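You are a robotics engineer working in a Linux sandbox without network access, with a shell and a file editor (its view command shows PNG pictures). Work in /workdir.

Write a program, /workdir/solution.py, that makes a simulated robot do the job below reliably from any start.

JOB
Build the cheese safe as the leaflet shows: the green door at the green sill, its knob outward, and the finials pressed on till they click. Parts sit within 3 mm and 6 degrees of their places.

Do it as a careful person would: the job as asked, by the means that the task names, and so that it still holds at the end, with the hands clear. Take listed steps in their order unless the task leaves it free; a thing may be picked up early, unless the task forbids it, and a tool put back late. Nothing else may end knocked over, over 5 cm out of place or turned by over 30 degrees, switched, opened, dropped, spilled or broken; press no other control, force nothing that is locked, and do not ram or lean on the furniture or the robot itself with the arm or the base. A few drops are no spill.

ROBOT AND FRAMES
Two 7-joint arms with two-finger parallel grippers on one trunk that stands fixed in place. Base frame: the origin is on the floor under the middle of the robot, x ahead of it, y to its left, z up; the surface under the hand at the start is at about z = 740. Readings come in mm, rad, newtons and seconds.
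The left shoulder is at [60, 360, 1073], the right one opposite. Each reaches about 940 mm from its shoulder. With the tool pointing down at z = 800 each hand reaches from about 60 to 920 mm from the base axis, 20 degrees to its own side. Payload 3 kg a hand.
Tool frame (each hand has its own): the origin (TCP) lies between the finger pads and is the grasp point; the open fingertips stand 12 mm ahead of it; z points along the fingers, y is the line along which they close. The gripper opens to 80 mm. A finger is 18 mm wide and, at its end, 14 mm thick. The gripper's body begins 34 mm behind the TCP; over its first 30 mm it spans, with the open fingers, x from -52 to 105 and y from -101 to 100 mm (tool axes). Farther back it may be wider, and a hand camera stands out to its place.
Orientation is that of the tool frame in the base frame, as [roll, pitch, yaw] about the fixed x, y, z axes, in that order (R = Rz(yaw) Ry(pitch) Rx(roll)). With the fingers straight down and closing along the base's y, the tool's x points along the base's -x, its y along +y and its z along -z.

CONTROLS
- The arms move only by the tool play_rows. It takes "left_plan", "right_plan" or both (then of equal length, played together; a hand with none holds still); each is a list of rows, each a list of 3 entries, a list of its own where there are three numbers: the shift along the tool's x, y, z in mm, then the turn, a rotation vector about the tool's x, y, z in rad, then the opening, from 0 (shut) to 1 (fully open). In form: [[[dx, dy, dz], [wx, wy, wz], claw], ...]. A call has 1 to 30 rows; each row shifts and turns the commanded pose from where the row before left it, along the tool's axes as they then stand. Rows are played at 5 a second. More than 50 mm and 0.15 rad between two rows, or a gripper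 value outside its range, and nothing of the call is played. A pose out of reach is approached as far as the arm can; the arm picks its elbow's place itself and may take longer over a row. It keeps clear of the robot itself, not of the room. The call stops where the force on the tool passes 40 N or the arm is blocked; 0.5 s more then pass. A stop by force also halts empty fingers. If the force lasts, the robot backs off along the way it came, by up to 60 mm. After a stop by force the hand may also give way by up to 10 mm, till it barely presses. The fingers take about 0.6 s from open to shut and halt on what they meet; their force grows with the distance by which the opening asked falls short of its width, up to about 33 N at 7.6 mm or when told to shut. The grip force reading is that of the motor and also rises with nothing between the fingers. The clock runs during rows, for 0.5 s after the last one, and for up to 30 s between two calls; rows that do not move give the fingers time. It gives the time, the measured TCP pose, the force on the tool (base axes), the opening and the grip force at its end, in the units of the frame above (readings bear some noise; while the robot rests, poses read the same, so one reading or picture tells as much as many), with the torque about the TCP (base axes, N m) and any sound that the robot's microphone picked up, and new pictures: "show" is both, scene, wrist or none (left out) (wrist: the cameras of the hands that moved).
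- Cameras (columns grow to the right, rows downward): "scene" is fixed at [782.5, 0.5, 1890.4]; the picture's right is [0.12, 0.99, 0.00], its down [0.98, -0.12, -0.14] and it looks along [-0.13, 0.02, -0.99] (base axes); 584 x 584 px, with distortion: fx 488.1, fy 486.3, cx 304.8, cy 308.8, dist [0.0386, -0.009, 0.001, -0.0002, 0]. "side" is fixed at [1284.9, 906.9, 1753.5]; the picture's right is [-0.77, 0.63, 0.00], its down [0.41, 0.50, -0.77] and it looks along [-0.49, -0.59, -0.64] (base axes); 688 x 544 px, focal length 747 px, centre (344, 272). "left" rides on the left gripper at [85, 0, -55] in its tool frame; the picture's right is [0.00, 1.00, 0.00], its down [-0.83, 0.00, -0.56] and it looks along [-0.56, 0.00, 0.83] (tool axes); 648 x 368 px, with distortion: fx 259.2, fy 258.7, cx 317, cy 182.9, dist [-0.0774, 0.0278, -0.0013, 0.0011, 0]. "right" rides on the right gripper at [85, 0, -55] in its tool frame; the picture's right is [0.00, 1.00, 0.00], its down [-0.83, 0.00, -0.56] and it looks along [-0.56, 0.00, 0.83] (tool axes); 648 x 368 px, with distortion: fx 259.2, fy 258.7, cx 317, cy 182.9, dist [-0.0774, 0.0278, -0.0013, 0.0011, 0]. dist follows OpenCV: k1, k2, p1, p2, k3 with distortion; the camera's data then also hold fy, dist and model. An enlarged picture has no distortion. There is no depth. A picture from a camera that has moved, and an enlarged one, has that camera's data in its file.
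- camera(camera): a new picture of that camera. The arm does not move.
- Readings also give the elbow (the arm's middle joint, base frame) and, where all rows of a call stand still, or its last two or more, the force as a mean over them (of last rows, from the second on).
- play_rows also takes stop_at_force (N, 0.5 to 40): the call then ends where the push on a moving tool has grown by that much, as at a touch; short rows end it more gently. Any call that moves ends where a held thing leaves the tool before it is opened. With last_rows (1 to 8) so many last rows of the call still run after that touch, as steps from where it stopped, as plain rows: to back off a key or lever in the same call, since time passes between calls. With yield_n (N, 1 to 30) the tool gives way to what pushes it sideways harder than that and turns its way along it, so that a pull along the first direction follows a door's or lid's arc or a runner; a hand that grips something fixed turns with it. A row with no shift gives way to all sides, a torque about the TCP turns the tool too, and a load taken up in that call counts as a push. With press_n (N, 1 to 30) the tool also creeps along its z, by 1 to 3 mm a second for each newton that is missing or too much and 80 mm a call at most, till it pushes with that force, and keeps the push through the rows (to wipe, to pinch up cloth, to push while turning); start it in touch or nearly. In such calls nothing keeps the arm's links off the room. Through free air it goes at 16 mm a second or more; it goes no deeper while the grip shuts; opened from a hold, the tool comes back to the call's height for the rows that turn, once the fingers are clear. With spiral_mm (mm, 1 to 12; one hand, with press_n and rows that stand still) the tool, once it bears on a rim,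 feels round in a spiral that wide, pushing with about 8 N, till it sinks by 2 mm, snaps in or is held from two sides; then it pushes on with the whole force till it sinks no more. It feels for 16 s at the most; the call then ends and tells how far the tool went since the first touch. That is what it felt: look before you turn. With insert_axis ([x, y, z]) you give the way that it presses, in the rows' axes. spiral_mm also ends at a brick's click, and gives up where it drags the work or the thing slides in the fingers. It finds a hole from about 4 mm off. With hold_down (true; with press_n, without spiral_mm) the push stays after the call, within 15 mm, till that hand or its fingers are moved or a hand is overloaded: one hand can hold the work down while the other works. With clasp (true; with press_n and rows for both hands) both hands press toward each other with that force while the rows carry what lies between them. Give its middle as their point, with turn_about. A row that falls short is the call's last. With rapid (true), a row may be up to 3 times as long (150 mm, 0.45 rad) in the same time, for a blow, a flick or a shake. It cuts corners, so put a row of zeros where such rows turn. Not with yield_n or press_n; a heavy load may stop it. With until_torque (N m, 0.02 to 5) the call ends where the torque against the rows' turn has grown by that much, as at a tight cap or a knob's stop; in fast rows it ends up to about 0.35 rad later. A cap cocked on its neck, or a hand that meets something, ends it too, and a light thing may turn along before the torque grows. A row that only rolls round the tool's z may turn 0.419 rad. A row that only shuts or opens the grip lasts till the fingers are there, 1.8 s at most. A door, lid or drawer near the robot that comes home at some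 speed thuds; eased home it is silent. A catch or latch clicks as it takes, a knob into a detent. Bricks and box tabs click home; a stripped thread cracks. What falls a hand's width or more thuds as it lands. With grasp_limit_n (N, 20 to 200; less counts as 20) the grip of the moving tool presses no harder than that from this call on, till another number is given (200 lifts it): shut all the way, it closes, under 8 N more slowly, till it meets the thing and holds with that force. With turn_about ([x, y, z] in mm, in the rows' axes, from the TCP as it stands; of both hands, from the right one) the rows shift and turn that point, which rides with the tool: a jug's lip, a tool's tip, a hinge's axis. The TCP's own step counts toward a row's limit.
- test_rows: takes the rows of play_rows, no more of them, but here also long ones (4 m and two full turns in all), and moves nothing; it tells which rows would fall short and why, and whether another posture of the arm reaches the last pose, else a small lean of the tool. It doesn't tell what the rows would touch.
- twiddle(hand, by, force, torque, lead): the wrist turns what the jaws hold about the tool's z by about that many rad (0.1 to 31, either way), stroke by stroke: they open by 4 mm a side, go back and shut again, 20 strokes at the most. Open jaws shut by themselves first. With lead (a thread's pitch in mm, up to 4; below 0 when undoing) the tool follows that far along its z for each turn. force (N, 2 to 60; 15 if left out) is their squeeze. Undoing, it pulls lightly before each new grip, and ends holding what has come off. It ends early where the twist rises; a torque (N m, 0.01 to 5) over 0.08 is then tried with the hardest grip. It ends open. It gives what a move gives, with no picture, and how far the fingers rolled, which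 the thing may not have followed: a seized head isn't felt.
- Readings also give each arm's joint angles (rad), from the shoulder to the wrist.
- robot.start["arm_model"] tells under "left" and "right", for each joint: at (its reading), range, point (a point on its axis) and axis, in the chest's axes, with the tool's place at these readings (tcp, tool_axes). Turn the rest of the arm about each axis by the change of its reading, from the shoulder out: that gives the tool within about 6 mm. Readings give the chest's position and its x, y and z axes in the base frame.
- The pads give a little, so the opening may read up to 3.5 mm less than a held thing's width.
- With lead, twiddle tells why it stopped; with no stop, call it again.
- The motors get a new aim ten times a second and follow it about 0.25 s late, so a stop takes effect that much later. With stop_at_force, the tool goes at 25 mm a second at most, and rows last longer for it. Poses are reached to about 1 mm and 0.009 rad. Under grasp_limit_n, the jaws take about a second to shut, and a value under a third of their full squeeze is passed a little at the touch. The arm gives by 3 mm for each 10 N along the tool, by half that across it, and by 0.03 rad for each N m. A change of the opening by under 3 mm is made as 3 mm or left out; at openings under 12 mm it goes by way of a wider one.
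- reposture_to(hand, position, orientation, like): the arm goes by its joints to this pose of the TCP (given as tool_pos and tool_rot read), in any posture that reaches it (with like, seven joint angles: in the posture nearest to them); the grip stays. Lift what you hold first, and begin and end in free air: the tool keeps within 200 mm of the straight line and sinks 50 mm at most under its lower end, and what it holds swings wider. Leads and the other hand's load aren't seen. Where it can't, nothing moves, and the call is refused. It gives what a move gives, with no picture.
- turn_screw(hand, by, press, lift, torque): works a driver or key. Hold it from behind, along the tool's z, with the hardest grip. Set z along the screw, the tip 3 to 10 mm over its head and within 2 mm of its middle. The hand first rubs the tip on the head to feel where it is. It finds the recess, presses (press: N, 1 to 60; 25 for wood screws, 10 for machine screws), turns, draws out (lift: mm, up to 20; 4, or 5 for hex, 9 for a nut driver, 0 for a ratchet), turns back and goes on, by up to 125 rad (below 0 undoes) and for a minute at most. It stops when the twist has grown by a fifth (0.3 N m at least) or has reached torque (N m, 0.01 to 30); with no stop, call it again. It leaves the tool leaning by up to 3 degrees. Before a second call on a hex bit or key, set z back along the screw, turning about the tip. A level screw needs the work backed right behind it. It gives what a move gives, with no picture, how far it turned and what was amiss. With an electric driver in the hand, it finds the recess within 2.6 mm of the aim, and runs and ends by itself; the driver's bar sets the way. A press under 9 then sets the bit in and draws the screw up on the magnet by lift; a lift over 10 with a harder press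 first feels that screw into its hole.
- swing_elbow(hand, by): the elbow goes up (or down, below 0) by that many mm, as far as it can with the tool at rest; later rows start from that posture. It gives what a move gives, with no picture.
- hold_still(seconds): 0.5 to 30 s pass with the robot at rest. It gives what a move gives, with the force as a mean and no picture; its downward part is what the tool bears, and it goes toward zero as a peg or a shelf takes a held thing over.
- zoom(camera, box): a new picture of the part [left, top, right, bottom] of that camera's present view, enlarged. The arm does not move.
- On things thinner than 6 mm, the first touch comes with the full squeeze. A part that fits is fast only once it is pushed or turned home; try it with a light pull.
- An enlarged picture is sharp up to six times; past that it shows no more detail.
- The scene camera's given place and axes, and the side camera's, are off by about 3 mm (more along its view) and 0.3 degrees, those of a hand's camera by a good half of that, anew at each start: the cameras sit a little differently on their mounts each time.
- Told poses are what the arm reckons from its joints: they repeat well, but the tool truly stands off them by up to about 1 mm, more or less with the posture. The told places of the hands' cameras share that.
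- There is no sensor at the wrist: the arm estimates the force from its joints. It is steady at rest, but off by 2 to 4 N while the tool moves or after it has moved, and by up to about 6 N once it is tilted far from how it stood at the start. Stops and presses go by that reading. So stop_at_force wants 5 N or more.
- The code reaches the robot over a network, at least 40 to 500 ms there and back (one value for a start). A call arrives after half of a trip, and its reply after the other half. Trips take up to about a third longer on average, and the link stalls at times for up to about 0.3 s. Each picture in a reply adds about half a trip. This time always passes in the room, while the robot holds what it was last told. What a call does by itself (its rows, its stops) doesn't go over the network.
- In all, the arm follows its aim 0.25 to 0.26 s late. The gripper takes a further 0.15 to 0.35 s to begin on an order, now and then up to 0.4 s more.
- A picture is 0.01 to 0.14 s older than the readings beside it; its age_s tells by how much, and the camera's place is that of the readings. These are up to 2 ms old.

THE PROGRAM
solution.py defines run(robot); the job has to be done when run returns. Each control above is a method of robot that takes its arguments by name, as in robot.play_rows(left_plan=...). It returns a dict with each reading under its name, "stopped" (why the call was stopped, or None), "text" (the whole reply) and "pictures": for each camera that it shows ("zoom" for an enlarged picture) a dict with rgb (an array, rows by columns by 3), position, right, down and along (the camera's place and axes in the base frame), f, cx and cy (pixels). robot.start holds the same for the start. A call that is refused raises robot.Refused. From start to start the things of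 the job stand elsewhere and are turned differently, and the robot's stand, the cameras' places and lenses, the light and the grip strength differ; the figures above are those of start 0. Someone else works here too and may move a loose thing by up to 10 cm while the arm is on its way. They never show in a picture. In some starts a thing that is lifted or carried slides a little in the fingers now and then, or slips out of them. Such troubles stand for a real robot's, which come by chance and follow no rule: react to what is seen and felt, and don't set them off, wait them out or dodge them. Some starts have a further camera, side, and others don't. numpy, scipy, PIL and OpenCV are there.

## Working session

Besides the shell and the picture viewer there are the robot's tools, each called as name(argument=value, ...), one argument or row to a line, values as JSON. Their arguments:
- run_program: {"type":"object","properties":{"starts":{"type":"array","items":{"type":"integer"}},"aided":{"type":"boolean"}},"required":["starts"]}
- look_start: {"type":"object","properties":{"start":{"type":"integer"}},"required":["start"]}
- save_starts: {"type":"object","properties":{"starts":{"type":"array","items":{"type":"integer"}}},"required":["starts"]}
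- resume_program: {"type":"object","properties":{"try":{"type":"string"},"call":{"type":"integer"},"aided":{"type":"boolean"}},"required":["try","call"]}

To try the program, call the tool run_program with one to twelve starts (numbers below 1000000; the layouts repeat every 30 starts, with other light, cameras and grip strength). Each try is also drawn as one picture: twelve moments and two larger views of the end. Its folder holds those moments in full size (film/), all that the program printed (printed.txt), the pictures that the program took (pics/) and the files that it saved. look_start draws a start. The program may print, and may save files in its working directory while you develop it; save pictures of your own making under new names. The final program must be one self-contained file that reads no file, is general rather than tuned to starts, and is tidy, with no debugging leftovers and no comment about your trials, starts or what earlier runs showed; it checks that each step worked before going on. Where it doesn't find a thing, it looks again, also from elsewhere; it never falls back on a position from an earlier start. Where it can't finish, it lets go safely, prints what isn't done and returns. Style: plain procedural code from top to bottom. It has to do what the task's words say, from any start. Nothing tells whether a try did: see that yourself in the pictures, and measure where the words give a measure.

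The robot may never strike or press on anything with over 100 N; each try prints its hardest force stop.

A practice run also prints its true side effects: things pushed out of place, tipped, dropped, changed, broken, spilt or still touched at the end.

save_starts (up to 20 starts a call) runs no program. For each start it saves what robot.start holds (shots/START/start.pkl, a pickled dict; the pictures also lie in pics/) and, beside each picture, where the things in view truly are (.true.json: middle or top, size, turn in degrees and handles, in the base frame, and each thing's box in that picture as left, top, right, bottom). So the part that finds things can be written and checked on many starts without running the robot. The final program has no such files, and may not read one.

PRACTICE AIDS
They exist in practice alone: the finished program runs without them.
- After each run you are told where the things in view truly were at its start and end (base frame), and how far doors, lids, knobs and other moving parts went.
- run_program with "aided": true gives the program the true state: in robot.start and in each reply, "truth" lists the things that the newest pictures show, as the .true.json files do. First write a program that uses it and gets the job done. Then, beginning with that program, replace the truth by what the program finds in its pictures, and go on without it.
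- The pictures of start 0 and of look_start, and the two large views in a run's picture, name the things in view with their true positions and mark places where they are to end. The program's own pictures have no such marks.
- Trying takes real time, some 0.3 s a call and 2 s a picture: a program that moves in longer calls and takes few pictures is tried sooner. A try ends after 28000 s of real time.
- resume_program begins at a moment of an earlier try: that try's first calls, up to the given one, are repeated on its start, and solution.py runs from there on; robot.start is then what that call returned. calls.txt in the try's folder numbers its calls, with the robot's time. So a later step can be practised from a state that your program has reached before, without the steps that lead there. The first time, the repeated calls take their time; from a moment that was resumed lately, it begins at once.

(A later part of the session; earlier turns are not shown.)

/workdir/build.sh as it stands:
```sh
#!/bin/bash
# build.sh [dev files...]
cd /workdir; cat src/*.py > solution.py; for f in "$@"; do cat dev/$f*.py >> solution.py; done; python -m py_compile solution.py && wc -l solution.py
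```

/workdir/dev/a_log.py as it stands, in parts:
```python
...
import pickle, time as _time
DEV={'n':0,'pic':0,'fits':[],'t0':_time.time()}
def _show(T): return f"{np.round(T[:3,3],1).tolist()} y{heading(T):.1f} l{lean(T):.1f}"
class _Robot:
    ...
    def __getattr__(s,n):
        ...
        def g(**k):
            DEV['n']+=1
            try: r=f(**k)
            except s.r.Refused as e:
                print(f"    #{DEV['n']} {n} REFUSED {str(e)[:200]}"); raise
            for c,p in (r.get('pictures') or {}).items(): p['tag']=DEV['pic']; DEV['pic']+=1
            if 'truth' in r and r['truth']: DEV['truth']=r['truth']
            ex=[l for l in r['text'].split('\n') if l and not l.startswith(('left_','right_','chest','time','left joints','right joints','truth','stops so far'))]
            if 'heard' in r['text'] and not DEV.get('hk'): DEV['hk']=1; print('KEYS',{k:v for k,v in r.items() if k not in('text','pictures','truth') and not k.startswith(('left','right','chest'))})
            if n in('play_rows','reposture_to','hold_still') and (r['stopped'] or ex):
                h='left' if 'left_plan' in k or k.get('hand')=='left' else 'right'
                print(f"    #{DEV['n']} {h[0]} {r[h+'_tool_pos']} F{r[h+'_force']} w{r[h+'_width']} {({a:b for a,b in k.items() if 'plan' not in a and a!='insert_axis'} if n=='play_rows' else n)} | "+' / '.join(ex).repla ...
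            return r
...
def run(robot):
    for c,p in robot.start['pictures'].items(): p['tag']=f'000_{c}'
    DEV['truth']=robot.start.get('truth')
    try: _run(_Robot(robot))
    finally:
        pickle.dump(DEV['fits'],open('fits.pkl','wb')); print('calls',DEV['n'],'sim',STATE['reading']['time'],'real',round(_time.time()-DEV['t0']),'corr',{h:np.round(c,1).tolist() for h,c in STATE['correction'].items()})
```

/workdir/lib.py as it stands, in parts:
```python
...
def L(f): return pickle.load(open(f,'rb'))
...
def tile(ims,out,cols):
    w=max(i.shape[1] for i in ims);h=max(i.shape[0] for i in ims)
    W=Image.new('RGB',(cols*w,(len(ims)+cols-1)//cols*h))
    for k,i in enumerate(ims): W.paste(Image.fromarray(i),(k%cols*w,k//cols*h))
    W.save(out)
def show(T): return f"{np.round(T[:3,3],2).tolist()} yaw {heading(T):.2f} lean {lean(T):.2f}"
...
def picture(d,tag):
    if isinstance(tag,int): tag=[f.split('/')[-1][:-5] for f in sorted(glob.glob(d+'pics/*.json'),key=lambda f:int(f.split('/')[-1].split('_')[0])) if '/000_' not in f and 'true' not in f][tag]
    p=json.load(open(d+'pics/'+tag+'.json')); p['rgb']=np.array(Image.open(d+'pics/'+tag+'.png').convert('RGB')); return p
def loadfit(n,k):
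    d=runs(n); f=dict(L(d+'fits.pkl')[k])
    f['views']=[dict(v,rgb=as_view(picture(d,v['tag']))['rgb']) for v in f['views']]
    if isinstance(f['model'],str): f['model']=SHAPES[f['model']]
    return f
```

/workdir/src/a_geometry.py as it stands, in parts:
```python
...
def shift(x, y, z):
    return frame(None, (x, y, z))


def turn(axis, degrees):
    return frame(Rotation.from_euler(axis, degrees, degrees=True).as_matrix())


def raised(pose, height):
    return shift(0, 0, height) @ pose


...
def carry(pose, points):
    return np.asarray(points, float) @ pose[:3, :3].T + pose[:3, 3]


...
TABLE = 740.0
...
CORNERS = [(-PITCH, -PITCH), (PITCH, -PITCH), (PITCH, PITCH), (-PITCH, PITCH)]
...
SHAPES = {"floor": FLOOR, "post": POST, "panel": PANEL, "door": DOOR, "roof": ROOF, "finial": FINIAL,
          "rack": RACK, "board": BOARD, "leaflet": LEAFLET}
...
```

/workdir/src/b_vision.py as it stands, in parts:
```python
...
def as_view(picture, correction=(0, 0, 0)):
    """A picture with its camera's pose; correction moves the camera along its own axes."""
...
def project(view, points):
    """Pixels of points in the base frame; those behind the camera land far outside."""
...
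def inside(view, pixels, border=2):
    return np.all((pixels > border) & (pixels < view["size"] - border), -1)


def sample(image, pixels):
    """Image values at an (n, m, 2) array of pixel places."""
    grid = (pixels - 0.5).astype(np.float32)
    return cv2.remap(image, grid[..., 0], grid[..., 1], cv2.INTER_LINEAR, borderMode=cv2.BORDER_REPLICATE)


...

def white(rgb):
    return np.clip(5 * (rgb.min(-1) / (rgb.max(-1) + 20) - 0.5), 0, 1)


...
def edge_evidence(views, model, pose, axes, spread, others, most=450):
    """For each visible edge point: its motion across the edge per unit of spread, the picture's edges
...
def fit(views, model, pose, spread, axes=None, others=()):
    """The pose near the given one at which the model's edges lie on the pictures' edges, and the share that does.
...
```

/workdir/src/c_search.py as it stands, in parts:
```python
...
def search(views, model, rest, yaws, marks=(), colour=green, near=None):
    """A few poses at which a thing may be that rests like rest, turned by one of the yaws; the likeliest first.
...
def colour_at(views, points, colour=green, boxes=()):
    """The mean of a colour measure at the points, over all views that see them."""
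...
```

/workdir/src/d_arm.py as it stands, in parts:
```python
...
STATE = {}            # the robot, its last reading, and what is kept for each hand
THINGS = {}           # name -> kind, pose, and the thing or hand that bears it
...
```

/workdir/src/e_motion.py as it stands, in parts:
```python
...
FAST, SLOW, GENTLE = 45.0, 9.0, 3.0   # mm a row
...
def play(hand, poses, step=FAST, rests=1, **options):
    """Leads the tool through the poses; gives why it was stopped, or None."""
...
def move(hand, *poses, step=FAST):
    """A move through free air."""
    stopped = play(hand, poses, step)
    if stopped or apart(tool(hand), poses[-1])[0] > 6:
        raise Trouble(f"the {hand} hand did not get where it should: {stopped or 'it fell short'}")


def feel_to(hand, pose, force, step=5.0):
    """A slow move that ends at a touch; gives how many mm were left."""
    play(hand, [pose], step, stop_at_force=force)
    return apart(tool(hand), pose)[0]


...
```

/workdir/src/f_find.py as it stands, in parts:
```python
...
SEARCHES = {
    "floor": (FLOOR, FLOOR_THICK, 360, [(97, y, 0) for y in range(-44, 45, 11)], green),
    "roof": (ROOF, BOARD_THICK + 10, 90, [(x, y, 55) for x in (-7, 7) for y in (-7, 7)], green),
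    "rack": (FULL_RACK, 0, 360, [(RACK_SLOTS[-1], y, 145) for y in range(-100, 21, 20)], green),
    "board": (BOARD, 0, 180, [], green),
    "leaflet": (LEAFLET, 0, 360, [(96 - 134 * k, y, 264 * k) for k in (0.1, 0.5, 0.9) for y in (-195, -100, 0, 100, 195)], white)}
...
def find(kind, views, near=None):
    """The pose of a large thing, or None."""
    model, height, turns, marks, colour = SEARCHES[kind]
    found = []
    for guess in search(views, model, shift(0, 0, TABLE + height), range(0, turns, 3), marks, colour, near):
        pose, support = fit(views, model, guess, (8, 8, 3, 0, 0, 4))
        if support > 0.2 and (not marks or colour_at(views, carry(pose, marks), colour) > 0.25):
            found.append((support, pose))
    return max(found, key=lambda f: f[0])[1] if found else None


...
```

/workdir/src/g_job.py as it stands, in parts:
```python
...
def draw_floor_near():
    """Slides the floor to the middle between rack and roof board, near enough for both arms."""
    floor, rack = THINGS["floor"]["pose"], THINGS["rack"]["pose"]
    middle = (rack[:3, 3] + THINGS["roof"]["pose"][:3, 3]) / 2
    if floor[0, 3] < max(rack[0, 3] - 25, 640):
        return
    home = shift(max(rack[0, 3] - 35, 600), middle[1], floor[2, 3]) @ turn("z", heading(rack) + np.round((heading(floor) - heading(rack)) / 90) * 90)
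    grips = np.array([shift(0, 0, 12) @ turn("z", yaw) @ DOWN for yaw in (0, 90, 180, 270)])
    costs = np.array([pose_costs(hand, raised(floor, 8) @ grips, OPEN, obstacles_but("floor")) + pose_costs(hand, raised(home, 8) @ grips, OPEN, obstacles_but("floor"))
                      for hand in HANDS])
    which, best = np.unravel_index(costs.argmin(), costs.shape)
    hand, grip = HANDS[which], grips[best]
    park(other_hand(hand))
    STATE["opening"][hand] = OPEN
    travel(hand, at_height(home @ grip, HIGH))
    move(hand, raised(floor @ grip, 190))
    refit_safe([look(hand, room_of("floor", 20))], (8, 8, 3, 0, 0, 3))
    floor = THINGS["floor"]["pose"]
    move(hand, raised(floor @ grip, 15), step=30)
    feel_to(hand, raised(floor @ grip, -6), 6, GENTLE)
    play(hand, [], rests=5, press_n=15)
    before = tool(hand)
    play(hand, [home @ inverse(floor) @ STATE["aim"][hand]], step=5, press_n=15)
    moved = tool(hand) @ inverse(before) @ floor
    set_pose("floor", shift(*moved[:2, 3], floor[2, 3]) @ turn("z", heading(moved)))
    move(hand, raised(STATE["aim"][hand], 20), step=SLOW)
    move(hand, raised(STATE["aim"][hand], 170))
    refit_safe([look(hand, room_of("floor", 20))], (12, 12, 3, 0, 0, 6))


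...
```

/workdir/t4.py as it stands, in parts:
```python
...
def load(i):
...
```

```bash
cd /workdir && cat > v1.py <<'EOF'
from lib import *
import sys
d=glob.glob(f'/workdir/runs/{sys.argv[1]}')[0]+'/'
ims=[picture(d,int(k))['rgb'] for k in sys.argv[2:]]
tile(ims,'pics/a.png',2)
EOF
python v1.py 012_start4 2 3 4 5 6 7; cut -c1-250 runs/012_start2/printed.txt | head -30
```

```text
    fit0 comb [0] s0.84 d[0.5, 0.3, -1.5] r[-0.0, -0.0, 0.0] -> [515.3, 235.1, 1004.4] y-180.0 l180.0
    fit1 comb [1] s0.78 d[0.5, -2.0, -0.8] r[0.0, -0.0, -0.0] -> [382.4, -629.4, 1019.0] y180.0 l179.9
    find floor None
    find roof (0.44, np.float64(0.91))
    find rack (0.43, np.float64(0.48))
    find floor None
    find roof (0.42, np.float64(0.91))
    find rack (0.43, np.float64(0.55))
    find floor (0.26, np.float64(0.33))
    find roof (0.41, np.float64(0.95))
    find rack (0.43, np.float64(0.55))
    find board (0.49, '')
    find leaflet None
FOUND floor [751.8, 97.3, 763.3] y90.3 l0.0; roof [638.7, 305.2, 762.7] y-0.1 l0.0; rack [669.3, -244.7, 740.5] y0.3 l0.0; board [670.7, 305.6, 741.3] y-0.1 l0.0; finial 1 [786.0, 273.0, 748.0] y0.0 l0.0; finial 2 [786.0, 393.0, 748.0] y0.0 l0.0; fin
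    fit2 comb [20] s0.20 d[3.8, -1.7, -0.6] r[0.0, 0.0, -0.0] -> [753.5, 101.1, 762.7] y90.3 l0.0
TROUBLE the safe is not where it was
TRUTH at trouble floor [754, 20, 752] -90; post [775, -145, 844] 90; post [705, -145, 844] 180; post [635, -145, 844] 90; post [565, -145, 844] 0; door [781, -285, 821] 90; panel [705, -285, 821] 90; panel [635, -285, 821] 90; panel [565, -285, 821] 
calls 48 sim 104.8 real 109 corr {'left': [-0.3, -0.4, 1.5], 'right': [2.0, -0.0, 0.9]}
```

View /workdir/pics/a.png

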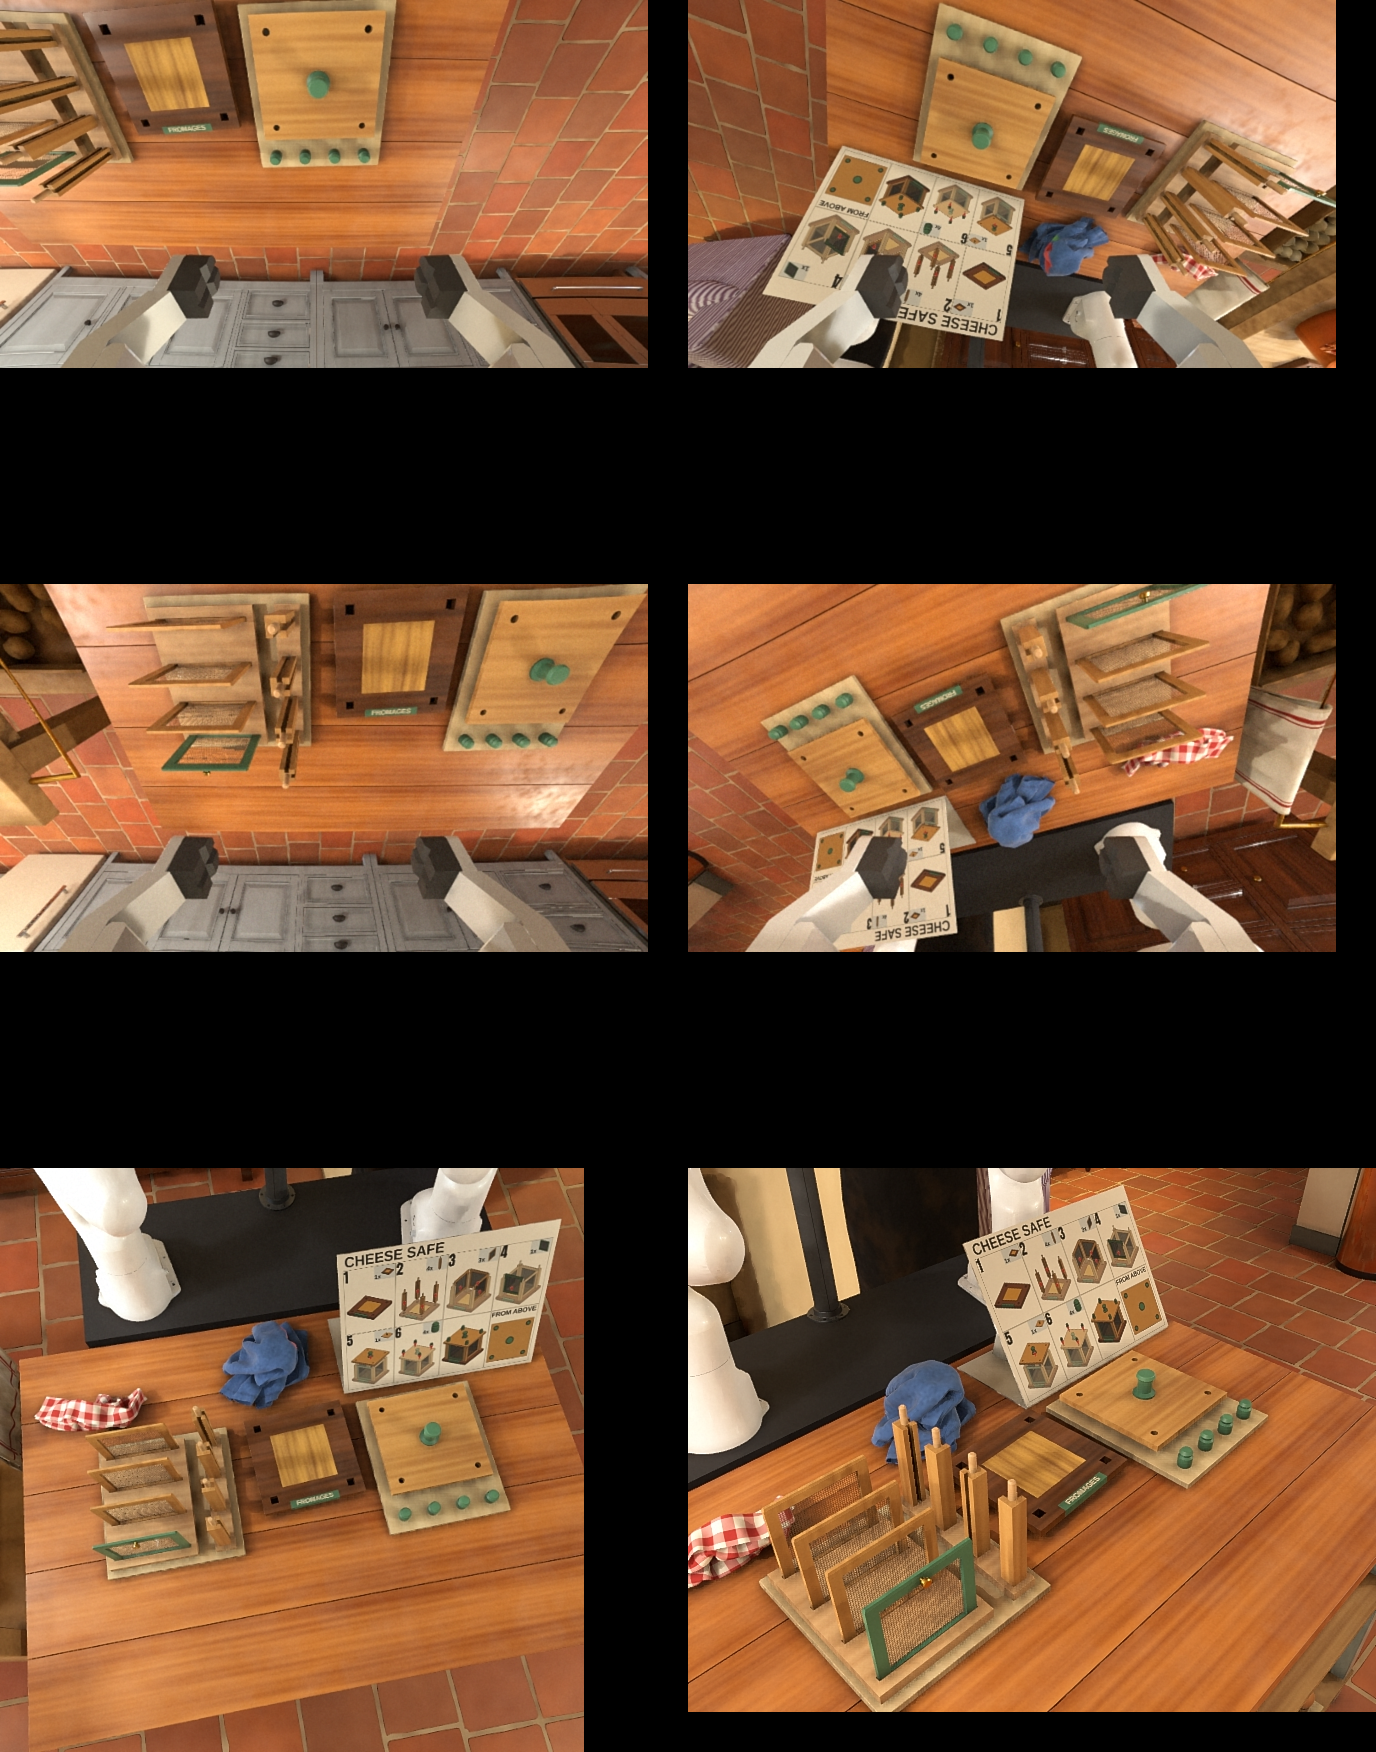

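```bash
cd /workdir && cat t4.py | head -40; cat > t8.py <<'EOF'
from lib import *
import sys
for run,T in (('012_start4',shift(528,-60,764)@turn('z',4)),('012_start2',shift(754,20,764)@turn('z',180))):
    d=f'/workdir/runs/{run}/'
    fs=[f.split('/')[-1][:-5] for f in sorted(glob.glob(d+'pics/*.json')) if '/000_' not in f and 'true' not in f and 'zoom' not in f][:6 if '4' in run[-1] else 5]
    views=[as_view(picture(d,f)) for f in fs]; print(fs)
    model, height, turns, marks, colour = SEARCHES['floor']
    for guess in search(views, model, shift(0, 0, TABLE + height), range(0, turns, 3), marks, colour)+[T]:
        pose,s=fit(views,model,guess,(8,8,3,0,0,4)); print(show(guess),'->',show(pose),round(s,2),round(colour_at(views,carry(pose,marks)),2))
    for v in views:
        print([sample(v['rgb'],project(v,carry(pose,p))[None])[0].mean(0).round().tolist() for p in (marks,[(97,y,0) for y in (-47,-45,45,47)],[(72,y,0) for y in range(-40,40,10)],[(0,y,0) for y in range(-40,40,10)],[(x,y,0) for x,y in CORNERS])])
EOF
python t8.py
```

```text
from lib import *
import sys
def truth(i):
    th={}
    for f in glob.glob(f'shots/{i}/pics/*.true.json'):
        for x in json.load(open(f))['things']: th[(x['name'],str(x.get('centre')))]=x
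    return list(th.values())
def P(x,z,dyaw=0): return shift(x['centre'][0],x['centre'][1],z)@turn('z',x['yaw']+dyaw)
def load(i):
    s=L(f'shots/{i}/start.pkl'); STATE['arm']={h:arm_model(s,h) for h in HANDS}; THINGS.clear(); t=truth(i)
    g=lambda n:[x for x in t if n in x['name']]
    door=g('door')[0]; rack=P(door,740,-90)@shift(-111,40,0)
    THINGS['rack']=dict(kind='rack',pose=rack,on=None)
    THINGS['floor']=dict(kind='floor',pose=P(g('floor')[0],764,-90),on=None)
    roof=P(g('roof')[0],762,-90); THINGS['roof']=dict(kind='roof',pose=roof,on=None)
    THINGS['board']=dict(kind='board',pose=roof@shift(30,0,-22),on=None)
    THINGS['leaflet']=dict(kind='leaflet',pose=roof@shift(-243,50,-22),on=None)
    for k,(x,y) in enumerate(zip(RACK_SLOTS,(0,90,180,90))):
        THINGS[f'post{k}']=dict(kind='post',pose=rack@shift(x,100,26)@turn('z',y),on='rack')
        THINGS[f'panel{k}' if k<3 else 'door']=dict(kind='panel' if k<3 else 'door',pose=rack@shift(x,-40,12),on='rack')
    for k,x in enumerate(g('finial')):
        THINGS[f'finial{k}']=dict(kind='finial',pose=P(x,752) if x['tilt']<20 else P(x,764,90)@turn('y',90)@shift(0,0,-16.5),on=None)
DOWN=turn('y',180)
def spins(step): return np.array([turn('z',a) for a in range(0,360,step)])
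def desc(p):
    if p is None: return 'NONE'
    return f"{p['hand'][0]} c{p['cost']:.1f} t{lean(p['pick']@DOWN):.0f}/{lean(p['place']@DOWN):.0f}"
if __name__=='__main__':
  for i in map(int,sys.argv[2:]):
    load(i); t0=time.time(); out=[]
    if sys.argv[1]=='home':
        F=THINGS['floor']['pose']; r=THINGS['rack']['pose']; mid=(r[:3,3]+THINGS['board']['pose'][:3,3])/2
        THINGS['floor']['pose']=shift(min(F[0,3],r[0,3]-35),mid[1],764)@turn('z',np.round(heading(F)/90)*90)
    F=THINGS['floor']['pose']
    goals=[(0,F@shift(x,y,0)@turn('z',90*k),k) for k,(x,y) in enumerate(CORNERS)]
    def do(n,grips,goals,op):
        p=plan_carry(n,grips,goals,op); out.append(n[:2]+':'+desc(p))
        if p: THINGS[n]['pose']=p['place']@inverse(p['grip']); return [g for g in goals if g[2]!=p['label']]
        THINGS[n]['pose']=goals[0][1]; return goals[1:]
    for k in range(4):
['007_left', '010_left', '014_right', '017_right', '019_scene', '020_side']
[531.0, -60.0, 764.0] yaw 3.00 lean 0.00 -> [528.86, -60.93, 764.34] yaw 3.65 lean 0.00 0.46 0.24
[516.0, 102.0, 764.0] yaw 96.00 lean 0.00 -> [513.43, 102.44, 764.0] yaw 96.25 lean 0.00 0.21 0.35
[528.0, -15.0, 764.0] yaw 6.00 lean 0.00 -> [525.38, -14.72, 764.7] yaw 4.31 lean 0.00 0.31 0.13
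[531.0, -105.0, 764.0] yaw 3.00 lean 0.00 -> [531.93, -107.22, 764.72] yaw 3.79 lean 0.00 0.31 0.12
[528.0, -60.0, 764.0] yaw 4.00 lean 0.00 -> [528.84, -60.96, 764.32] yaw 3.67 lean 0.00 0.46 0.24
[[156.0, 158.0, 120.0], [98.0, 119.0, 85.0], [108.0, 71.0, 49.0], [181.0, 125.0, 58.0], [10.0, 3.0, 0.0]]
[[153.0, 154.0, 118.0], [101.0, 120.0, 89.0], [104.0, 71.0, 52.0], [166.0, 113.0, 50.0], [21.0, 7.0, 1.0]]
[[148.0, 146.0, 108.0], [89.0, 104.0, 71.0], [97.0, 57.0, 33.0], [178.0, 119.0, 54.0], [23.0, 10.0, 4.0]]
[[158.0, 157.0, 116.0], [92.0, 113.0, 78.0], [99.0, 56.0, 31.0], [176.0, 116.0, 50.0], [22.0, 8.0, 2.0]]
[[140.0, 145.0, 110.0], [85.0, 101.0, 70.0], [94.0, 56.0, 33.0], [165.0, 115.0, 52.0], [9.0, 1.0, 0.0]]
[[155.0, 149.0, 111.0], [84.0, 105.0, 71.0], [93.0, 53.0, 29.0], [171.0, 113.0, 49.0], [29.0, 12.0, 4.0]]
['008_left', '011_left', '015_right', '018_right', '020_scene']
[753.0, 18.0, 764.0] yaw 180.00 lean 0.00 -> [752.57, 19.83, 765.2] yaw -179.69 lean 0.00 0.47 0.23
[753.0, -27.0, 764.0] yaw 180.00 lean 0.00 -> [753.42, -29.03, 763.33] yaw -179.56 lean 0.00 0.31 0.13
[753.0, 39.0, 764.0] yaw -177.00 lean 0.00 -> [753.23, 32.1, 762.77] yaw -179.57 lean 0.00 0.31 0.12
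[753.0, 66.0, 764.0] yaw 180.00 lean 0.00 -> [752.46, 66.64, 764.42] yaw 179.98 lean 0.00 0.31 0.11
[754.0, 20.0, 764.0] yaw 180.00 lean 0.00 -> [753.07, 18.51, 763.72] yaw -179.68 lean 0.00 0.48 0.24
[[140.0, 144.0, 110.0], [83.0, 103.0, 72.0], [97.0, 59.0, 36.0], [178.0, 126.0, 57.0], [13.0, 3.0, 0.0]]
[[145.0, 148.0, 114.0], [95.0, 112.0, 82.0], [95.0, 64.0, 46.0], [171.0, 121.0, 56.0], [32.0, 17.0, 9.0]]
[[152.0, 152.0, 115.0], [90.0, 109.0, 75.0], [97.0, 59.0, 36.0], [191.0, 133.0, 61.0], [20.0, 5.0, 1.0]]
[[163.0, 164.0, 124.0], [98.0, 110.0, 75.0], [107.0, 62.0, 34.0], [204.0, 142.0, 65.0], [41.0, 20.0, 11.0]]
[[154.0, 151.0, 118.0], [106.0, 115.0, 86.0], [123.0, 87.0, 68.0], [184.0, 125.0, 61.0], [24.0, 9.0, 2.0]]
```

```bash
cd /workdir && cat > t9.py <<'EOF'
from t4 import *
for i in range(30):
    load(i); s=L(f'shots/{i}/start.pkl'); F=THINGS['floor']['pose']; R=THINGS['roof']['pose']; out=[]
    for c in s['pictures']:
        v=as_view(s['pictures'][c])
        def col(P):
            u=project(v,P)
            if not inside(v,u).all(): return None
            return sample(v['rgb'],u[None])[0].mean(0)
        cs=[col(carry(F,[(97,y,0) for y in range(-44,45,4)])),col(carry(F,[(72,y,0) for y in range(-40,40,10)])),col(carry(F,[(0,y,0) for y in range(-40,40,10)])),col(carry(R,[(x,y,55) for x in (-5,5) for y in (-5,5)])),col(carry(R,[(x,y,12) for x in (-50,50) for y in (-50,50)]))]
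        if c in('scene','side'): out.append(c[:2]+' '+' '.join('--' if x is None else f"{x[1]/x[0]:.2f}/{x[2]/x[1]:.2f}/{x[1]:.0f}" for x in cs))
    print(i,' | '.join(out))
EOF
python t9.py
```

```text
0 sc 1.07/0.81/178 0.59/0.60/58 0.71/0.47/135 1.42/0.71/123 0.68/0.53/120 | si 1.10/0.77/147 0.67/0.74/79 0.70/0.49/133 1.34/0.71/125 0.68/0.53/120
1 sc 0.94/0.71/130 0.54/0.52/46 0.64/0.42/108 1.25/0.66/116 0.64/0.49/120 | si 1.01/0.79/158 0.67/0.70/53 0.69/0.45/103 1.41/0.70/113 0.68/0.52/112
2 sc 0.97/0.78/152 0.70/0.79/85 0.68/0.48/124 1.28/0.70/111 0.65/0.53/111 | si 0.84/0.66/73 0.64/0.60/59 0.71/0.48/125 1.35/0.70/109 0.70/0.54/121
3 sc 1.03/0.76/178 0.59/0.56/65 0.70/0.45/136 1.35/0.65/118 0.67/0.48/122 | si 0.97/0.77/116 0.60/0.64/39 0.67/0.42/83 1.33/0.65/74 0.65/0.48/77
4 sc 1.02/0.76/144 0.59/0.57/53 0.69/0.45/113 1.24/0.72/88 0.77/0.69/120 | si 0.95/0.73/136 0.56/0.53/49 0.66/0.43/108 1.21/0.66/115 0.68/0.51/112
5 sc 1.03/0.79/182 0.57/0.58/53 0.67/0.44/120 1.36/0.70/127 0.66/0.51/130 | si 0.98/0.77/171 0.56/0.61/49 0.65/0.44/110 1.13/0.74/128 0.67/0.55/122
6 sc 1.04/0.83/150 0.60/0.65/52 0.72/0.51/125 1.37/0.75/117 0.69/0.55/117 | si 0.84/0.72/145 0.67/0.63/83 0.72/0.51/124 1.24/0.75/119 0.69/0.57/118
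7 sc 0.98/0.76/148 0.58/0.57/57 0.68/0.45/122 0.98/0.62/132 0.68/0.51/130 | si 1.00/0.79/148 0.67/0.72/63 0.69/0.47/113 1.38/0.71/113 0.68/0.53/116
8 sc 1.10/0.82/187 0.62/0.61/66 0.73/0.48/140 1.50/0.72/132 0.72/0.54/132 | si 1.00/0.80/172 0.59/0.66/76 0.66/0.47/139 0.84/0.67/147 0.67/0.57/141
9 sc 0.99/0.75/180 0.56/0.53/58 0.67/0.44/137 1.31/0.68/137 0.66/0.50/134 | si 1.04/0.77/154 0.61/0.60/58 0.68/0.45/114 1.42/0.68/110 0.67/0.51/109
10 sc 1.02/0.78/143 0.61/0.64/60 0.71/0.49/139 1.38/0.72/120 0.78/0.69/145 | si 0.99/0.84/139 0.75/0.89/79 0.69/0.52/109 1.36/0.75/98 0.68/0.60/108
11 sc 1.01/0.76/170 0.58/0.55/60 0.69/0.44/129 1.08/0.62/116 0.67/0.49/121 | si 0.98/0.80/173 0.78/0.83/97 0.69/0.48/120 1.33/0.69/105 0.67/0.53/112
12 sc 1.07/0.82/176 0.61/0.66/58 0.71/0.49/138 1.42/0.73/137 0.70/0.54/135 | si 1.03/0.86/181 0.71/0.81/71 0.71/0.51/131 1.34/0.75/136 0.72/0.58/134
13 sc 1.03/0.79/171 0.58/0.58/59 0.70/0.47/123 1.40/0.70/106 0.67/0.51/107 | si 1.02/0.80/171 0.56/0.59/52 0.68/0.46/124 1.23/0.70/107 0.65/0.52/106
14 sc 1.00/0.75/136 0.59/0.59/54 0.68/0.44/111 0.87/0.84/30 0.78/0.72/136 | si 1.02/0.78/135 0.58/0.59/51 0.70/0.46/106 1.36/0.72/102 0.69/0.56/104
15 sc 1.05/0.75/147 0.60/0.57/53 0.69/0.45/112 1.36/0.69/111 0.69/0.53/117 | si 1.00/0.77/148 0.60/0.58/50 0.67/0.44/101 1.38/0.67/98 0.66/0.50/105
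16 sc 1.01/0.73/125 0.59/0.58/60 0.67/0.45/114 1.36/0.70/121 0.76/0.67/146 | si 0.96/0.77/134 0.60/0.61/49 0.67/0.46/101 0.91/0.67/111 0.67/0.54/104
17 sc 0.84/0.67/77 0.61/0.56/55 0.70/0.45/121 1.14/0.63/102 0.69/0.50/117 | si 0.98/0.81/151 0.79/0.84/91 0.70/0.49/117 1.30/0.73/111 0.70/0.58/116
18 sc 1.04/0.69/111 0.58/0.58/72 0.69/0.46/153 1.28/0.67/122 0.66/0.54/113 | si 0.99/0.78/161 0.70/0.78/81 0.69/0.48/137 1.32/0.68/112 0.66/0.53/118
19 sc 1.01/0.79/134 0.60/0.63/51 0.69/0.47/106 1.41/0.72/107 0.68/0.54/110 | si 1.08/0.77/125 0.60/0.61/53 0.69/0.47/101 1.33/0.78/121 0.80/0.63/117
20 sc 0.94/0.73/92 0.59/0.65/47 0.67/0.47/106 0.89/0.90/186 0.77/0.79/78 | si 0.95/0.77/151 0.56/0.55/49 0.67/0.45/110 1.37/0.68/93 0.65/0.50/104
21 sc 1.06/0.81/200 0.57/0.57/67 0.69/0.47/147 1.36/0.70/151 0.74/0.63/165 | si 1.04/0.86/215 0.58/0.60/78 0.70/0.48/168 1.34/0.72/169 0.71/0.55/176
22 sc 0.76/0.60/77 0.57/0.54/65 0.67/0.44/132 1.12/0.65/139 0.68/0.51/149 | si 1.05/0.77/160 0.65/0.64/64 0.68/0.43/106 1.39/0.71/122 0.69/0.51/124
23 sc 1.01/0.75/156 0.60/0.60/68 0.71/0.46/153 1.41/0.71/151 0.71/0.53/156 | si 0.97/0.75/174 0.67/0.74/100 0.68/0.45/145 1.29/0.71/155 0.68/0.54/155
24 sc 0.99/0.77/154 0.59/0.64/61 0.68/0.47/132 1.35/0.70/123 0.78/0.76/160 | si 0.98/0.79/171 0.59/0.64/59 0.71/0.53/148 1.16/0.75/140 0.67/0.56/129
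25 sc 1.04/0.76/132 0.58/0.56/53 0.69/0.44/106 1.36/0.67/98 0.66/0.49/98 | si 0.99/0.78/175 0.57/0.56/64 0.68/0.46/129 1.17/0.68/123 0.67/0.53/126
26 sc 1.05/0.79/159 0.61/0.62/64 0.72/0.49/135 1.39/0.69/102 0.69/0.52/121 | si 1.03/0.79/158 0.59/0.56/54 0.70/0.46/123 1.38/0.69/97 0.68/0.51/108
27 sc 1.00/0.74/98 0.59/0.63/56 0.70/0.49/120 1.39/0.74/120 0.71/0.57/132 | si 0.99/0.84/150 0.65/0.75/62 0.70/0.51/113 1.36/0.74/111 0.68/0.56/113
28 sc 0.99/0.77/141 0.59/0.60/57 0.69/0.47/120 1.22/0.68/110 0.67/0.53/116 | si 0.94/0.79/144 0.85/0.91/136 0.68/0.51/117 1.29/0.75/119 0.68/0.59/120
29 sc 1.00/0.72/133 0.56/0.52/47 0.67/0.43/116 1.37/0.67/116 0.66/0.48/115 | si 0.91/0.88/160 0.90/0.88/158 0.73/0.62/125 1.34/0.67/104 0.64/0.48/102
```

```bash
cd /workdir && python - <<'EOF'
import re
p='src/b_vision.py'; s=open(p).read()
s=s.replace('''def white(rgb):''','''def cool(rgb):
    """How far each colour is from that of wood, from 0 to 1."""
    return np.clip(7 * ((rgb[..., 1] + 4) / (rgb[..., 0] + 6) - 0.76), 0, 1)


def white(rgb):''')
open(p,'w').write(s)
p='src/f_find.py'; s=open(p).read()
s=s.replace("[(97, y, 0) for y in range(-44, 45, 11)], green)","[(97, y, 0) for y in range(-44, 45, 11)], cool)")
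open(p,'w').write(s)
EOF
cat > t8.py <<'EOF'
from lib import *
import sys
for run in ('012_start1','012_start2','012_start3','012_start4'):
    d=f'/workdir/runs/{run}/'
    fs=[f.split('/')[-1][:-5] for f in sorted(glob.glob(d+'pics/*.json')) if '/000_' not in f and 'true' not in f and 'zoom' not in f][:6]
    if 'side' not in fs[-1]: fs=fs[:5]
    views=[as_view(picture(d,f)) for f in fs]; print(fs)
    for kind in ('floor','leaflet'):
      model, height, turns, marks, colour = SEARCHES[kind]
      for guess in search(views, model, shift(0, 0, TABLE + height), range(0, turns, 3), marks, colour):
        pose,s=fit(views,model,guess,(8,8,3,0,0,4)); print(kind,show(guess),'->',show(pose),round(s,2),round(colour_at(views,carry(pose,marks),colour),2))
EOF
python t8.py; python v1.py 012_start2 2 3 5 6
```

```text
['005_left', '008_left', '012_right', '014_right', '017_scene', '018_side']
floor [651.0, -120.0, 764.0] yaw 6.00 lean 0.00 -> [649.89, -120.35, 762.14] yaw 6.47 lean 0.00 0.4 0.98
floor [645.0, -72.0, 764.0] yaw 6.00 lean 0.00 -> [645.0, -73.84, 762.7] yaw 6.02 lean 0.00 0.3 0.57
floor [648.0, -99.0, 764.0] yaw 6.00 lean 0.00 -> [648.6, -108.71, 762.34] yaw 6.47 lean 0.00 0.31 0.91
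floor [654.0, -141.0, 764.0] yaw 9.00 lean 0.00 -> [651.48, -133.81, 762.06] yaw 6.70 lean 0.00 0.32 0.88
leaflet [396.0, 204.0, 740.0] yaw 0.00 lean 0.00 -> [396.81, 209.27, 741.54] yaw 1.12 lean 0.00 0.42 0.78
leaflet [396.0, 228.0, 740.0] yaw 0.00 lean 0.00 -> [396.32, 227.82, 741.38] yaw 1.09 lean 0.00 0.38 0.63
leaflet [396.0, 111.0, 740.0] yaw 0.00 lean 0.00 -> [398.21, 102.63, 740.96] yaw 0.68 lean 0.00 0.37 0.63
leaflet [396.0, 144.0, 740.0] yaw 0.00 lean 0.00 -> [396.44, 143.42, 739.75] yaw 1.09 lean 0.00 0.34 0.59
['008_left', '011_left', '015_right', '018_right', '020_scene', '021_side']
floor [753.0, 21.0, 764.0] yaw 180.00 lean 0.00 -> [753.03, 18.72, 763.7] yaw -179.63 lean 0.00 0.48 0.96
floor [753.0, 0.0, 764.0] yaw 180.00 lean 0.00 -> [753.34, 2.53, 762.73] yaw -179.72 lean 0.00 0.33 0.78
floor [753.0, -27.0, 764.0] yaw 180.00 lean 0.00 -> [753.64, -29.19, 762.92] yaw -179.50 lean 0.00 0.32 0.49
floor [753.0, 66.0, 764.0] yaw 180.00 lean 0.00 -> [752.73, 66.61, 764.1] yaw 179.94 lean 0.00 0.31 0.54
leaflet [396.0, 366.0, 740.0] yaw 0.00 lean 0.00 -> [397.72, 369.15, 743.68] yaw -1.25 lean 0.00 0.41 0.6
leaflet [396.0, 387.0, 740.0] yaw 0.00 lean 0.00 -> [400.12, 388.4, 737.19] yaw -1.19 lean 0.00 0.32 0.52
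leaflet [522.0, -444.0, 740.0] yaw -90.00 lean 0.00 -> [522.68, -443.06, 739.85] yaw -90.62 lean 0.00 0.31 0.19
leaflet [396.0, 345.0, 740.0] yaw 0.00 lean 0.00 -> [396.8, 354.36, 743.13] yaw -1.09 lean 0.00 0.36 0.55
['007_left', '010_left', '014_right', '017_right', '019_scene', '020_side']
floor [708.0, 45.0, 764.0] yaw 96.00 lean 0.00 -> [708.69, 43.74, 762.77] yaw 95.78 lean 0.00 0.48 1.0
floor [729.0, 45.0, 764.0] yaw 96.00 lean 0.00 -> [725.92, 45.37, 763.07] yaw 95.67 lean 0.00 0.32 0.87
floor [663.0, 39.0, 764.0] yaw 96.00 lean 0.00 -> [662.03, 38.48, 763.4] yaw 96.23 lean 0.00 0.31 0.55
floor [756.0, 48.0, 764.0] yaw 96.00 lean 0.00 -> [754.84, 48.18, 763.07] yaw 95.77 lean 0.00 0.33 0.57
leaflet [408.0, 342.0, 740.0] yaw 0.00 lean 0.00 -> [407.74, 345.54, 739.69] yaw -0.23 lean 0.00 0.42 0.63
leaflet [408.0, 363.0, 740.0] yaw 0.00 lean 0.00 -> [407.94, 355.67, 740.02] yaw -0.14 lean 0.00 0.38 0.59
leaflet [408.0, 318.0, 740.0] yaw 0.00 lean 0.00 -> [407.99, 322.32, 740.08] yaw -0.18 lean 0.00 0.38 0.57
leaflet [408.0, 279.0, 740.0] yaw 0.00 lean 0.00 -> [407.94, 283.66, 740.11] yaw -0.08 lean 0.00 0.35 0.54
['007_left', '010_left', '014_right', '017_right', '019_scene', '020_side']
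floor [528.0, -60.0, 764.0] yaw 3.00 lean 0.00 -> [528.84, -60.93, 764.32] yaw 3.65 lean 0.00 0.46 1.0
floor [531.0, -81.0, 764.0] yaw 6.00 lean 0.00 -> [530.65, -89.09, 764.48] yaw 3.98 lean 0.00 0.29 0.76
floor [525.0, -15.0, 764.0] yaw 6.00 lean 0.00 -> [525.18, -13.97, 764.56] yaw 4.49 lean 0.00 0.31 0.55
floor [531.0, -105.0, 764.0] yaw 3.00 lean 0.00 -> [531.93, -107.22, 764.72] yaw 3.79 lean 0.00 0.31 0.56
leaflet [297.0, 273.0, 740.0] yaw 0.00 lean 0.00 -> [295.9, 273.47, 737.3] yaw 0.43 lean 0.00 0.43 0.66
leaflet [297.0, 252.0, 740.0] yaw 0.00 lean 0.00 -> [298.03, 252.89, 741.46] yaw 0.36 lean 0.00 0.39 0.72
leaflet [921.0, 96.0, 740.0] yaw 180.00 lean 0.00 -> [922.13, 94.61, 739.03] yaw -179.74 lean 0.00 0.36 0.17
leaflet [921.0, 0.0, 740.0] yaw 180.00 lean 0.00 -> [922.39, 1.78, 739.3] yaw -179.84 lean 0.00 0.36 0.15
```

View /workdir/pics/a.png

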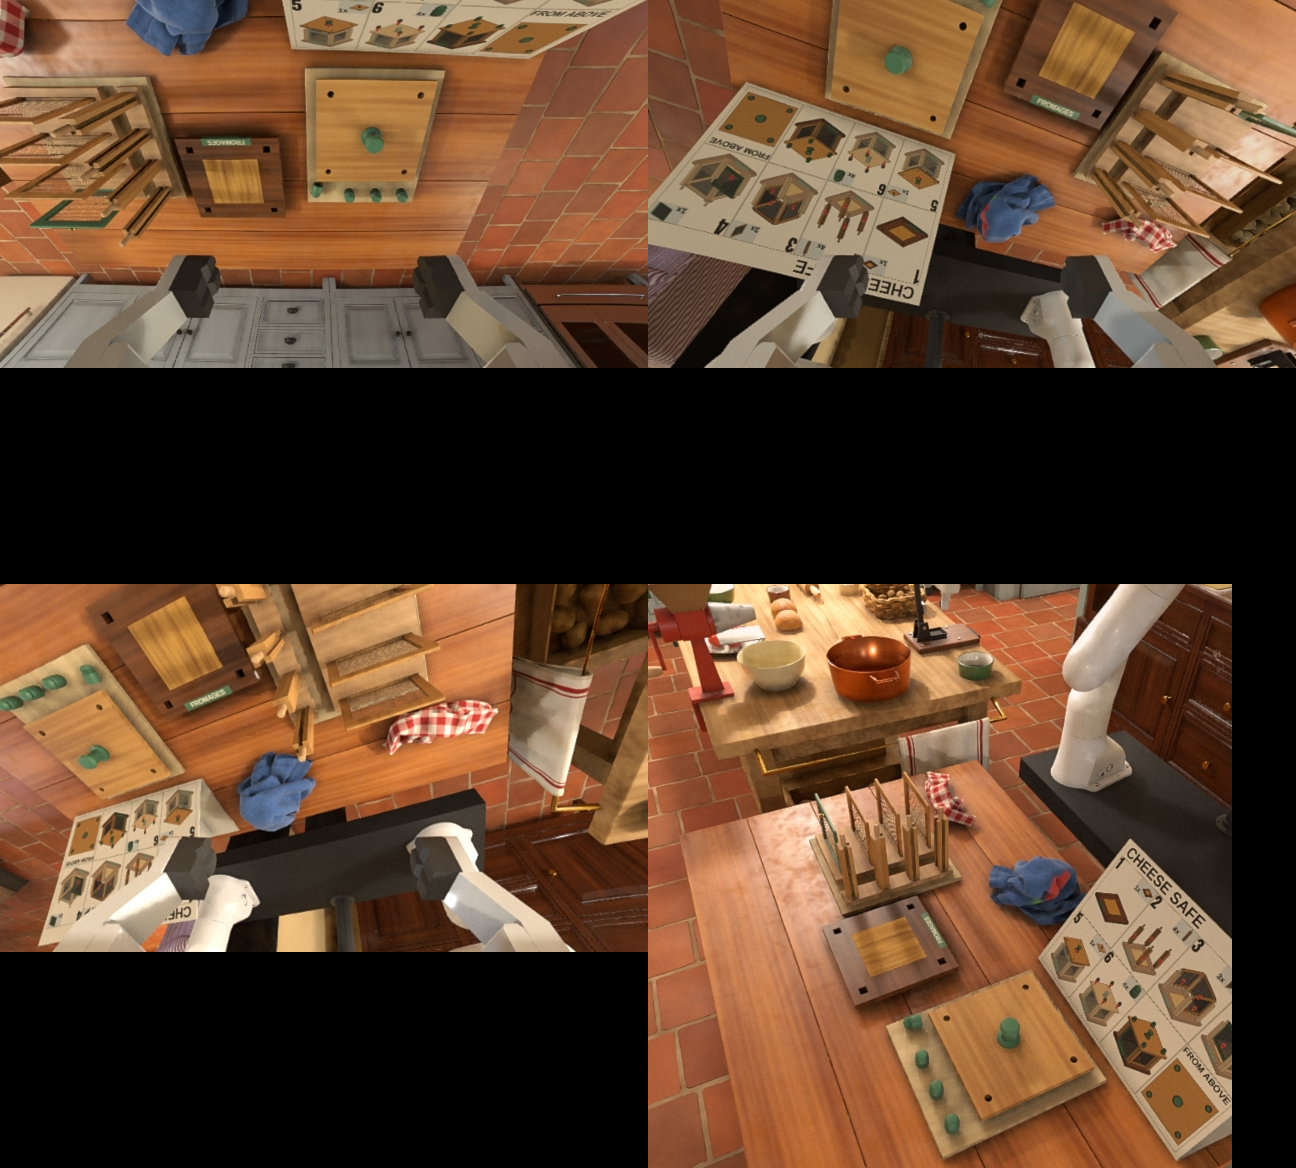

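```bash
cd /workdir && cat > t10.py <<'EOF'
from lib import *
import sys
def loadfit2(d,k,F):
    f=dict(F[k]); f['views']=[dict(v,rgb=as_view(picture(d,v['tag']))['rgb']) for v in f['views']]
    if isinstance(f['model'],str): f['kind']=f['model']; f['model']=SHAPES[f['model']]
    else: f['kind']='comb'
    return f
def stats(views,model,pose,others):
    _,found,st=edge_evidence(views,model,pose,pose,np.array([2.,2,2,1e-6,1e-6,1e-6]),others)
    if len(found)<12: return 0,0,0,0
    h=0.04*np.sqrt(st/(1-st+1e-9))
    out=[]
    for k in (0.04,0.1):
        s=h*h/(h*h+k*k)
        out.append((s*np.exp(-.5*(found/1.2)**2)).max(1).mean())
    # share for which the near edge is the strongest around
    near=(h*np.exp(-.5*(found/1.5)**2)).max(1); far=(h*(np.abs(found)<8)).max(1)
    out.append((near/(far+0.02)).mean())
    b=np.mean([(st*np.exp(-.5*((found-o)/1.2)**2)).max(1).mean() for o in (-6,-4,4,6)])
    out.append((out[0]-b)/(1-b))
    return np.round(out,2)
for run in sys.argv[1:]:
    d=f'/workdir/runs/{run}/'; F=L(d+'fits.pkl')
    for k in range(2,len(F)):
        f=loadfit2(d,k,F); v,m,P,o=f['views'],f['model'],f['result'],f['others']
        wrong=[]
        for dx,dy in ((25,18),(-30,25)):
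            Q,s=fit(v,m,shift(dx,dy,0)@P,f['spread'],None if f['axes'] is None else shift(dx,dy,0)@f['axes'],o); wrong.append(stats(v,m,Q,o))
        print(k,f['kind'],stats(v,m,P,o),np.max(wrong,0))
EOF
python t10.py 010_start0 2>&1 | head -70
```

```text
2 post [0.48 0.35 0.51 0.38] [0.31 0.23 0.38 0.23]
3 post [0.78 0.67 0.79 0.75] [0.19 0.13 0.28 0.12]
4 comb [0.72 0.64 0.73 0.7 ] [0.19 0.12 0.28 0.1 ]
5 post [0.57 0.38 0.61 0.5 ] [0.24 0.16 0.33 0.14]
6 post [0.76 0.65 0.77 0.73] [0.27 0.2  0.33 0.18]
7 comb [0.55 0.44 0.56 0.48] [0.26 0.2  0.29 0.15]
8 post [0.57 0.39 0.59 0.51] [0.24 0.13 0.28 0.09]
9 post [0.73 0.57 0.72 0.68] [0.17 0.09 0.25 0.09]
10 comb [0.54 0.45 0.59 0.5 ] [0.17 0.12 0.26 0.1 ]
11 post [0.58 0.41 0.61 0.52] [0.2  0.14 0.28 0.12]
12 post [0.72 0.6  0.73 0.68] [0.26 0.19 0.3  0.14]
13 comb [0.32 0.23 0.37 0.22] [0.21 0.15 0.27 0.15]
14 panel [0.57 0.43 0.56 0.48] [0.19 0.1  0.28 0.1 ]
15 panel [0.68 0.51 0.64 0.61] [0.16 0.09 0.24 0.04]
16 comb [0.54 0.45 0.56 0.47] [0.16 0.09 0.23 0.05]
17 panel [0.6  0.44 0.58 0.51] [0.19 0.12 0.27 0.12]
18 panel [0.77 0.56 0.7  0.71] [0.27 0.15 0.34 0.14]
19 comb [0.48 0.4  0.54 0.42] [0.18 0.1  0.26 0.08]
20 panel [0.55 0.42 0.55 0.46] [0.15 0.08 0.25 0.07]
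21 panel [0.77 0.61 0.7  0.71] [0.26 0.14 0.3  0.13]
22 comb [0.49 0.38 0.53 0.41] [0.24 0.16 0.3  0.11]
23 door [0.63 0.49 0.61 0.55] [0.19 0.1  0.28 0.11]
24 door [0.77 0.62 0.67 0.71] [0.19 0.08 0.29 0.07]
25 comb [0.56 0.44 0.59 0.5 ] [0.2  0.11 0.27 0.08]
26 roof [ 0.24  0.18  0.27 -0.02] [0.08 0.04 0.19 0.03]
27 roof [0.2  0.15 0.24 0.02] [0.11 0.07 0.19 0.07]
28 finial [ 0.25  0.16  0.23 -0.02] [0.09 0.04 0.17 0.02]
29 finial [ 0.29  0.21  0.27 -0.02] [0.32 0.23 0.33 0.09]
30 comb [0.56 0.31 0.61 0.51] [0.21 0.13 0.3  0.1 ]
31 finial [0.32 0.23 0.36 0.14] [0.09 0.05 0.19 0.04]
32 finial [0.36 0.3  0.37 0.14] [0.31 0.2  0.33 0.12]
33 comb [0.65 0.57 0.67 0.6 ] [0.14 0.07 0.25 0.06]
34 finial [0.29 0.21 0.34 0.12] [0.1  0.04 0.19 0.03]
35 finial [0.35 0.28 0.33 0.13] [0.31 0.23 0.35 0.2 ]
36 comb [0.47 0.38 0.49 0.34] [0.17 0.11 0.22 0.08]
37 finial [0.27 0.21 0.31 0.08] [0.09 0.06 0.2  0.05]
38 finial [0.36 0.31 0.38 0.18] [0.1  0.06 0.21 0.03]
39 comb [0.48 0.3  0.57 0.42] [0.07 0.03 0.17 0.03]
```

```bash
cd /workdir && python - <<'EOF'
p='src/g_job.py'; s=open(p).read()
s=s.replace('''    move(hand, raised(STATE["aim"][hand], 20), step=SLOW)
    move(hand, raised(STATE["aim"][hand], 170))
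''','''    play(hand, [raised(STATE["aim"][hand], 25)], step=SLOW)
    move(hand, raised(STATE["aim"][hand], 170))
''')
s=s.replace("if floor[0, 3] < max(rack[0, 3] - 25, 640):","if floor[0, 3] < max(rack[0, 3] - 35, 600) + 30:")
open(p,'w').write(s)
p='src/e_motion.py'; s=open(p).read()
s=s.replace("def feel_to(hand, pose, force, step=5.0):","def feel_to(hand, pose, force, step=4.0):")
open(p,'w').write(s)
p='src/f_find.py'; s=open(p).read()
s=s.replace("if support > 0.2 and (not marks or colour_at(views, carry(pose, marks), colour) > 0.25):","if support > 0.34 and (not marks or colour_at(views, carry(pose, marks), colour) > 0.35):")
open(p,'w').write(s)

p='dev/a_log.py'; s=open(p).read()
s=s.replace("DEV={'n':0","_print=print\n_LOG=open('log.txt','w')\ndef print(*a,**k):\n    _print(*a,file=_LOG,flush=True)\n    if not str(a[0]).startswith((' ','#','TRUTH','FOUND','KEYS')): _print(*a)\nDEV={'seen':set(),'n':0")
s=s.replace("""            if 'truth' in r and r['truth']: DEV['truth']=r['truth']
""","""            if 'truth' in r and r['truth']:
                DEV['truth']=r['truth']
                new=[x for x in r['truth'] if 'centre' in x and (x['name'],str(x['centre']),x.get('tilt')) not in DEV['seen']]
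                DEV['seen']|={(x['name'],str(x['centre']),x.get('tilt')) for x in new}
                if new and r.get('pictures'): print(f"      true#{DEV['n']}",'; '.join(f"{x['name'].split()[-1]} {[int(v) for v in x['centre']]} {x.get('yaw'):.0f}"+(f" t{x['tilt']:.0f}" if x.get('tilt') else '') for x in new))
""")
s=s.replace("    DEV['truth']=robot.start.get('truth')\n","    DEV['truth']=robot.start.get('truth'); DEV['seen']={(x['name'],str(x.get('centre')),x.get('tilt')) for x in DEV['truth'] or []}\n")
open(p,'w').write(s)
EOF
./build.sh a c d
```

```text
1405 solution.py
```

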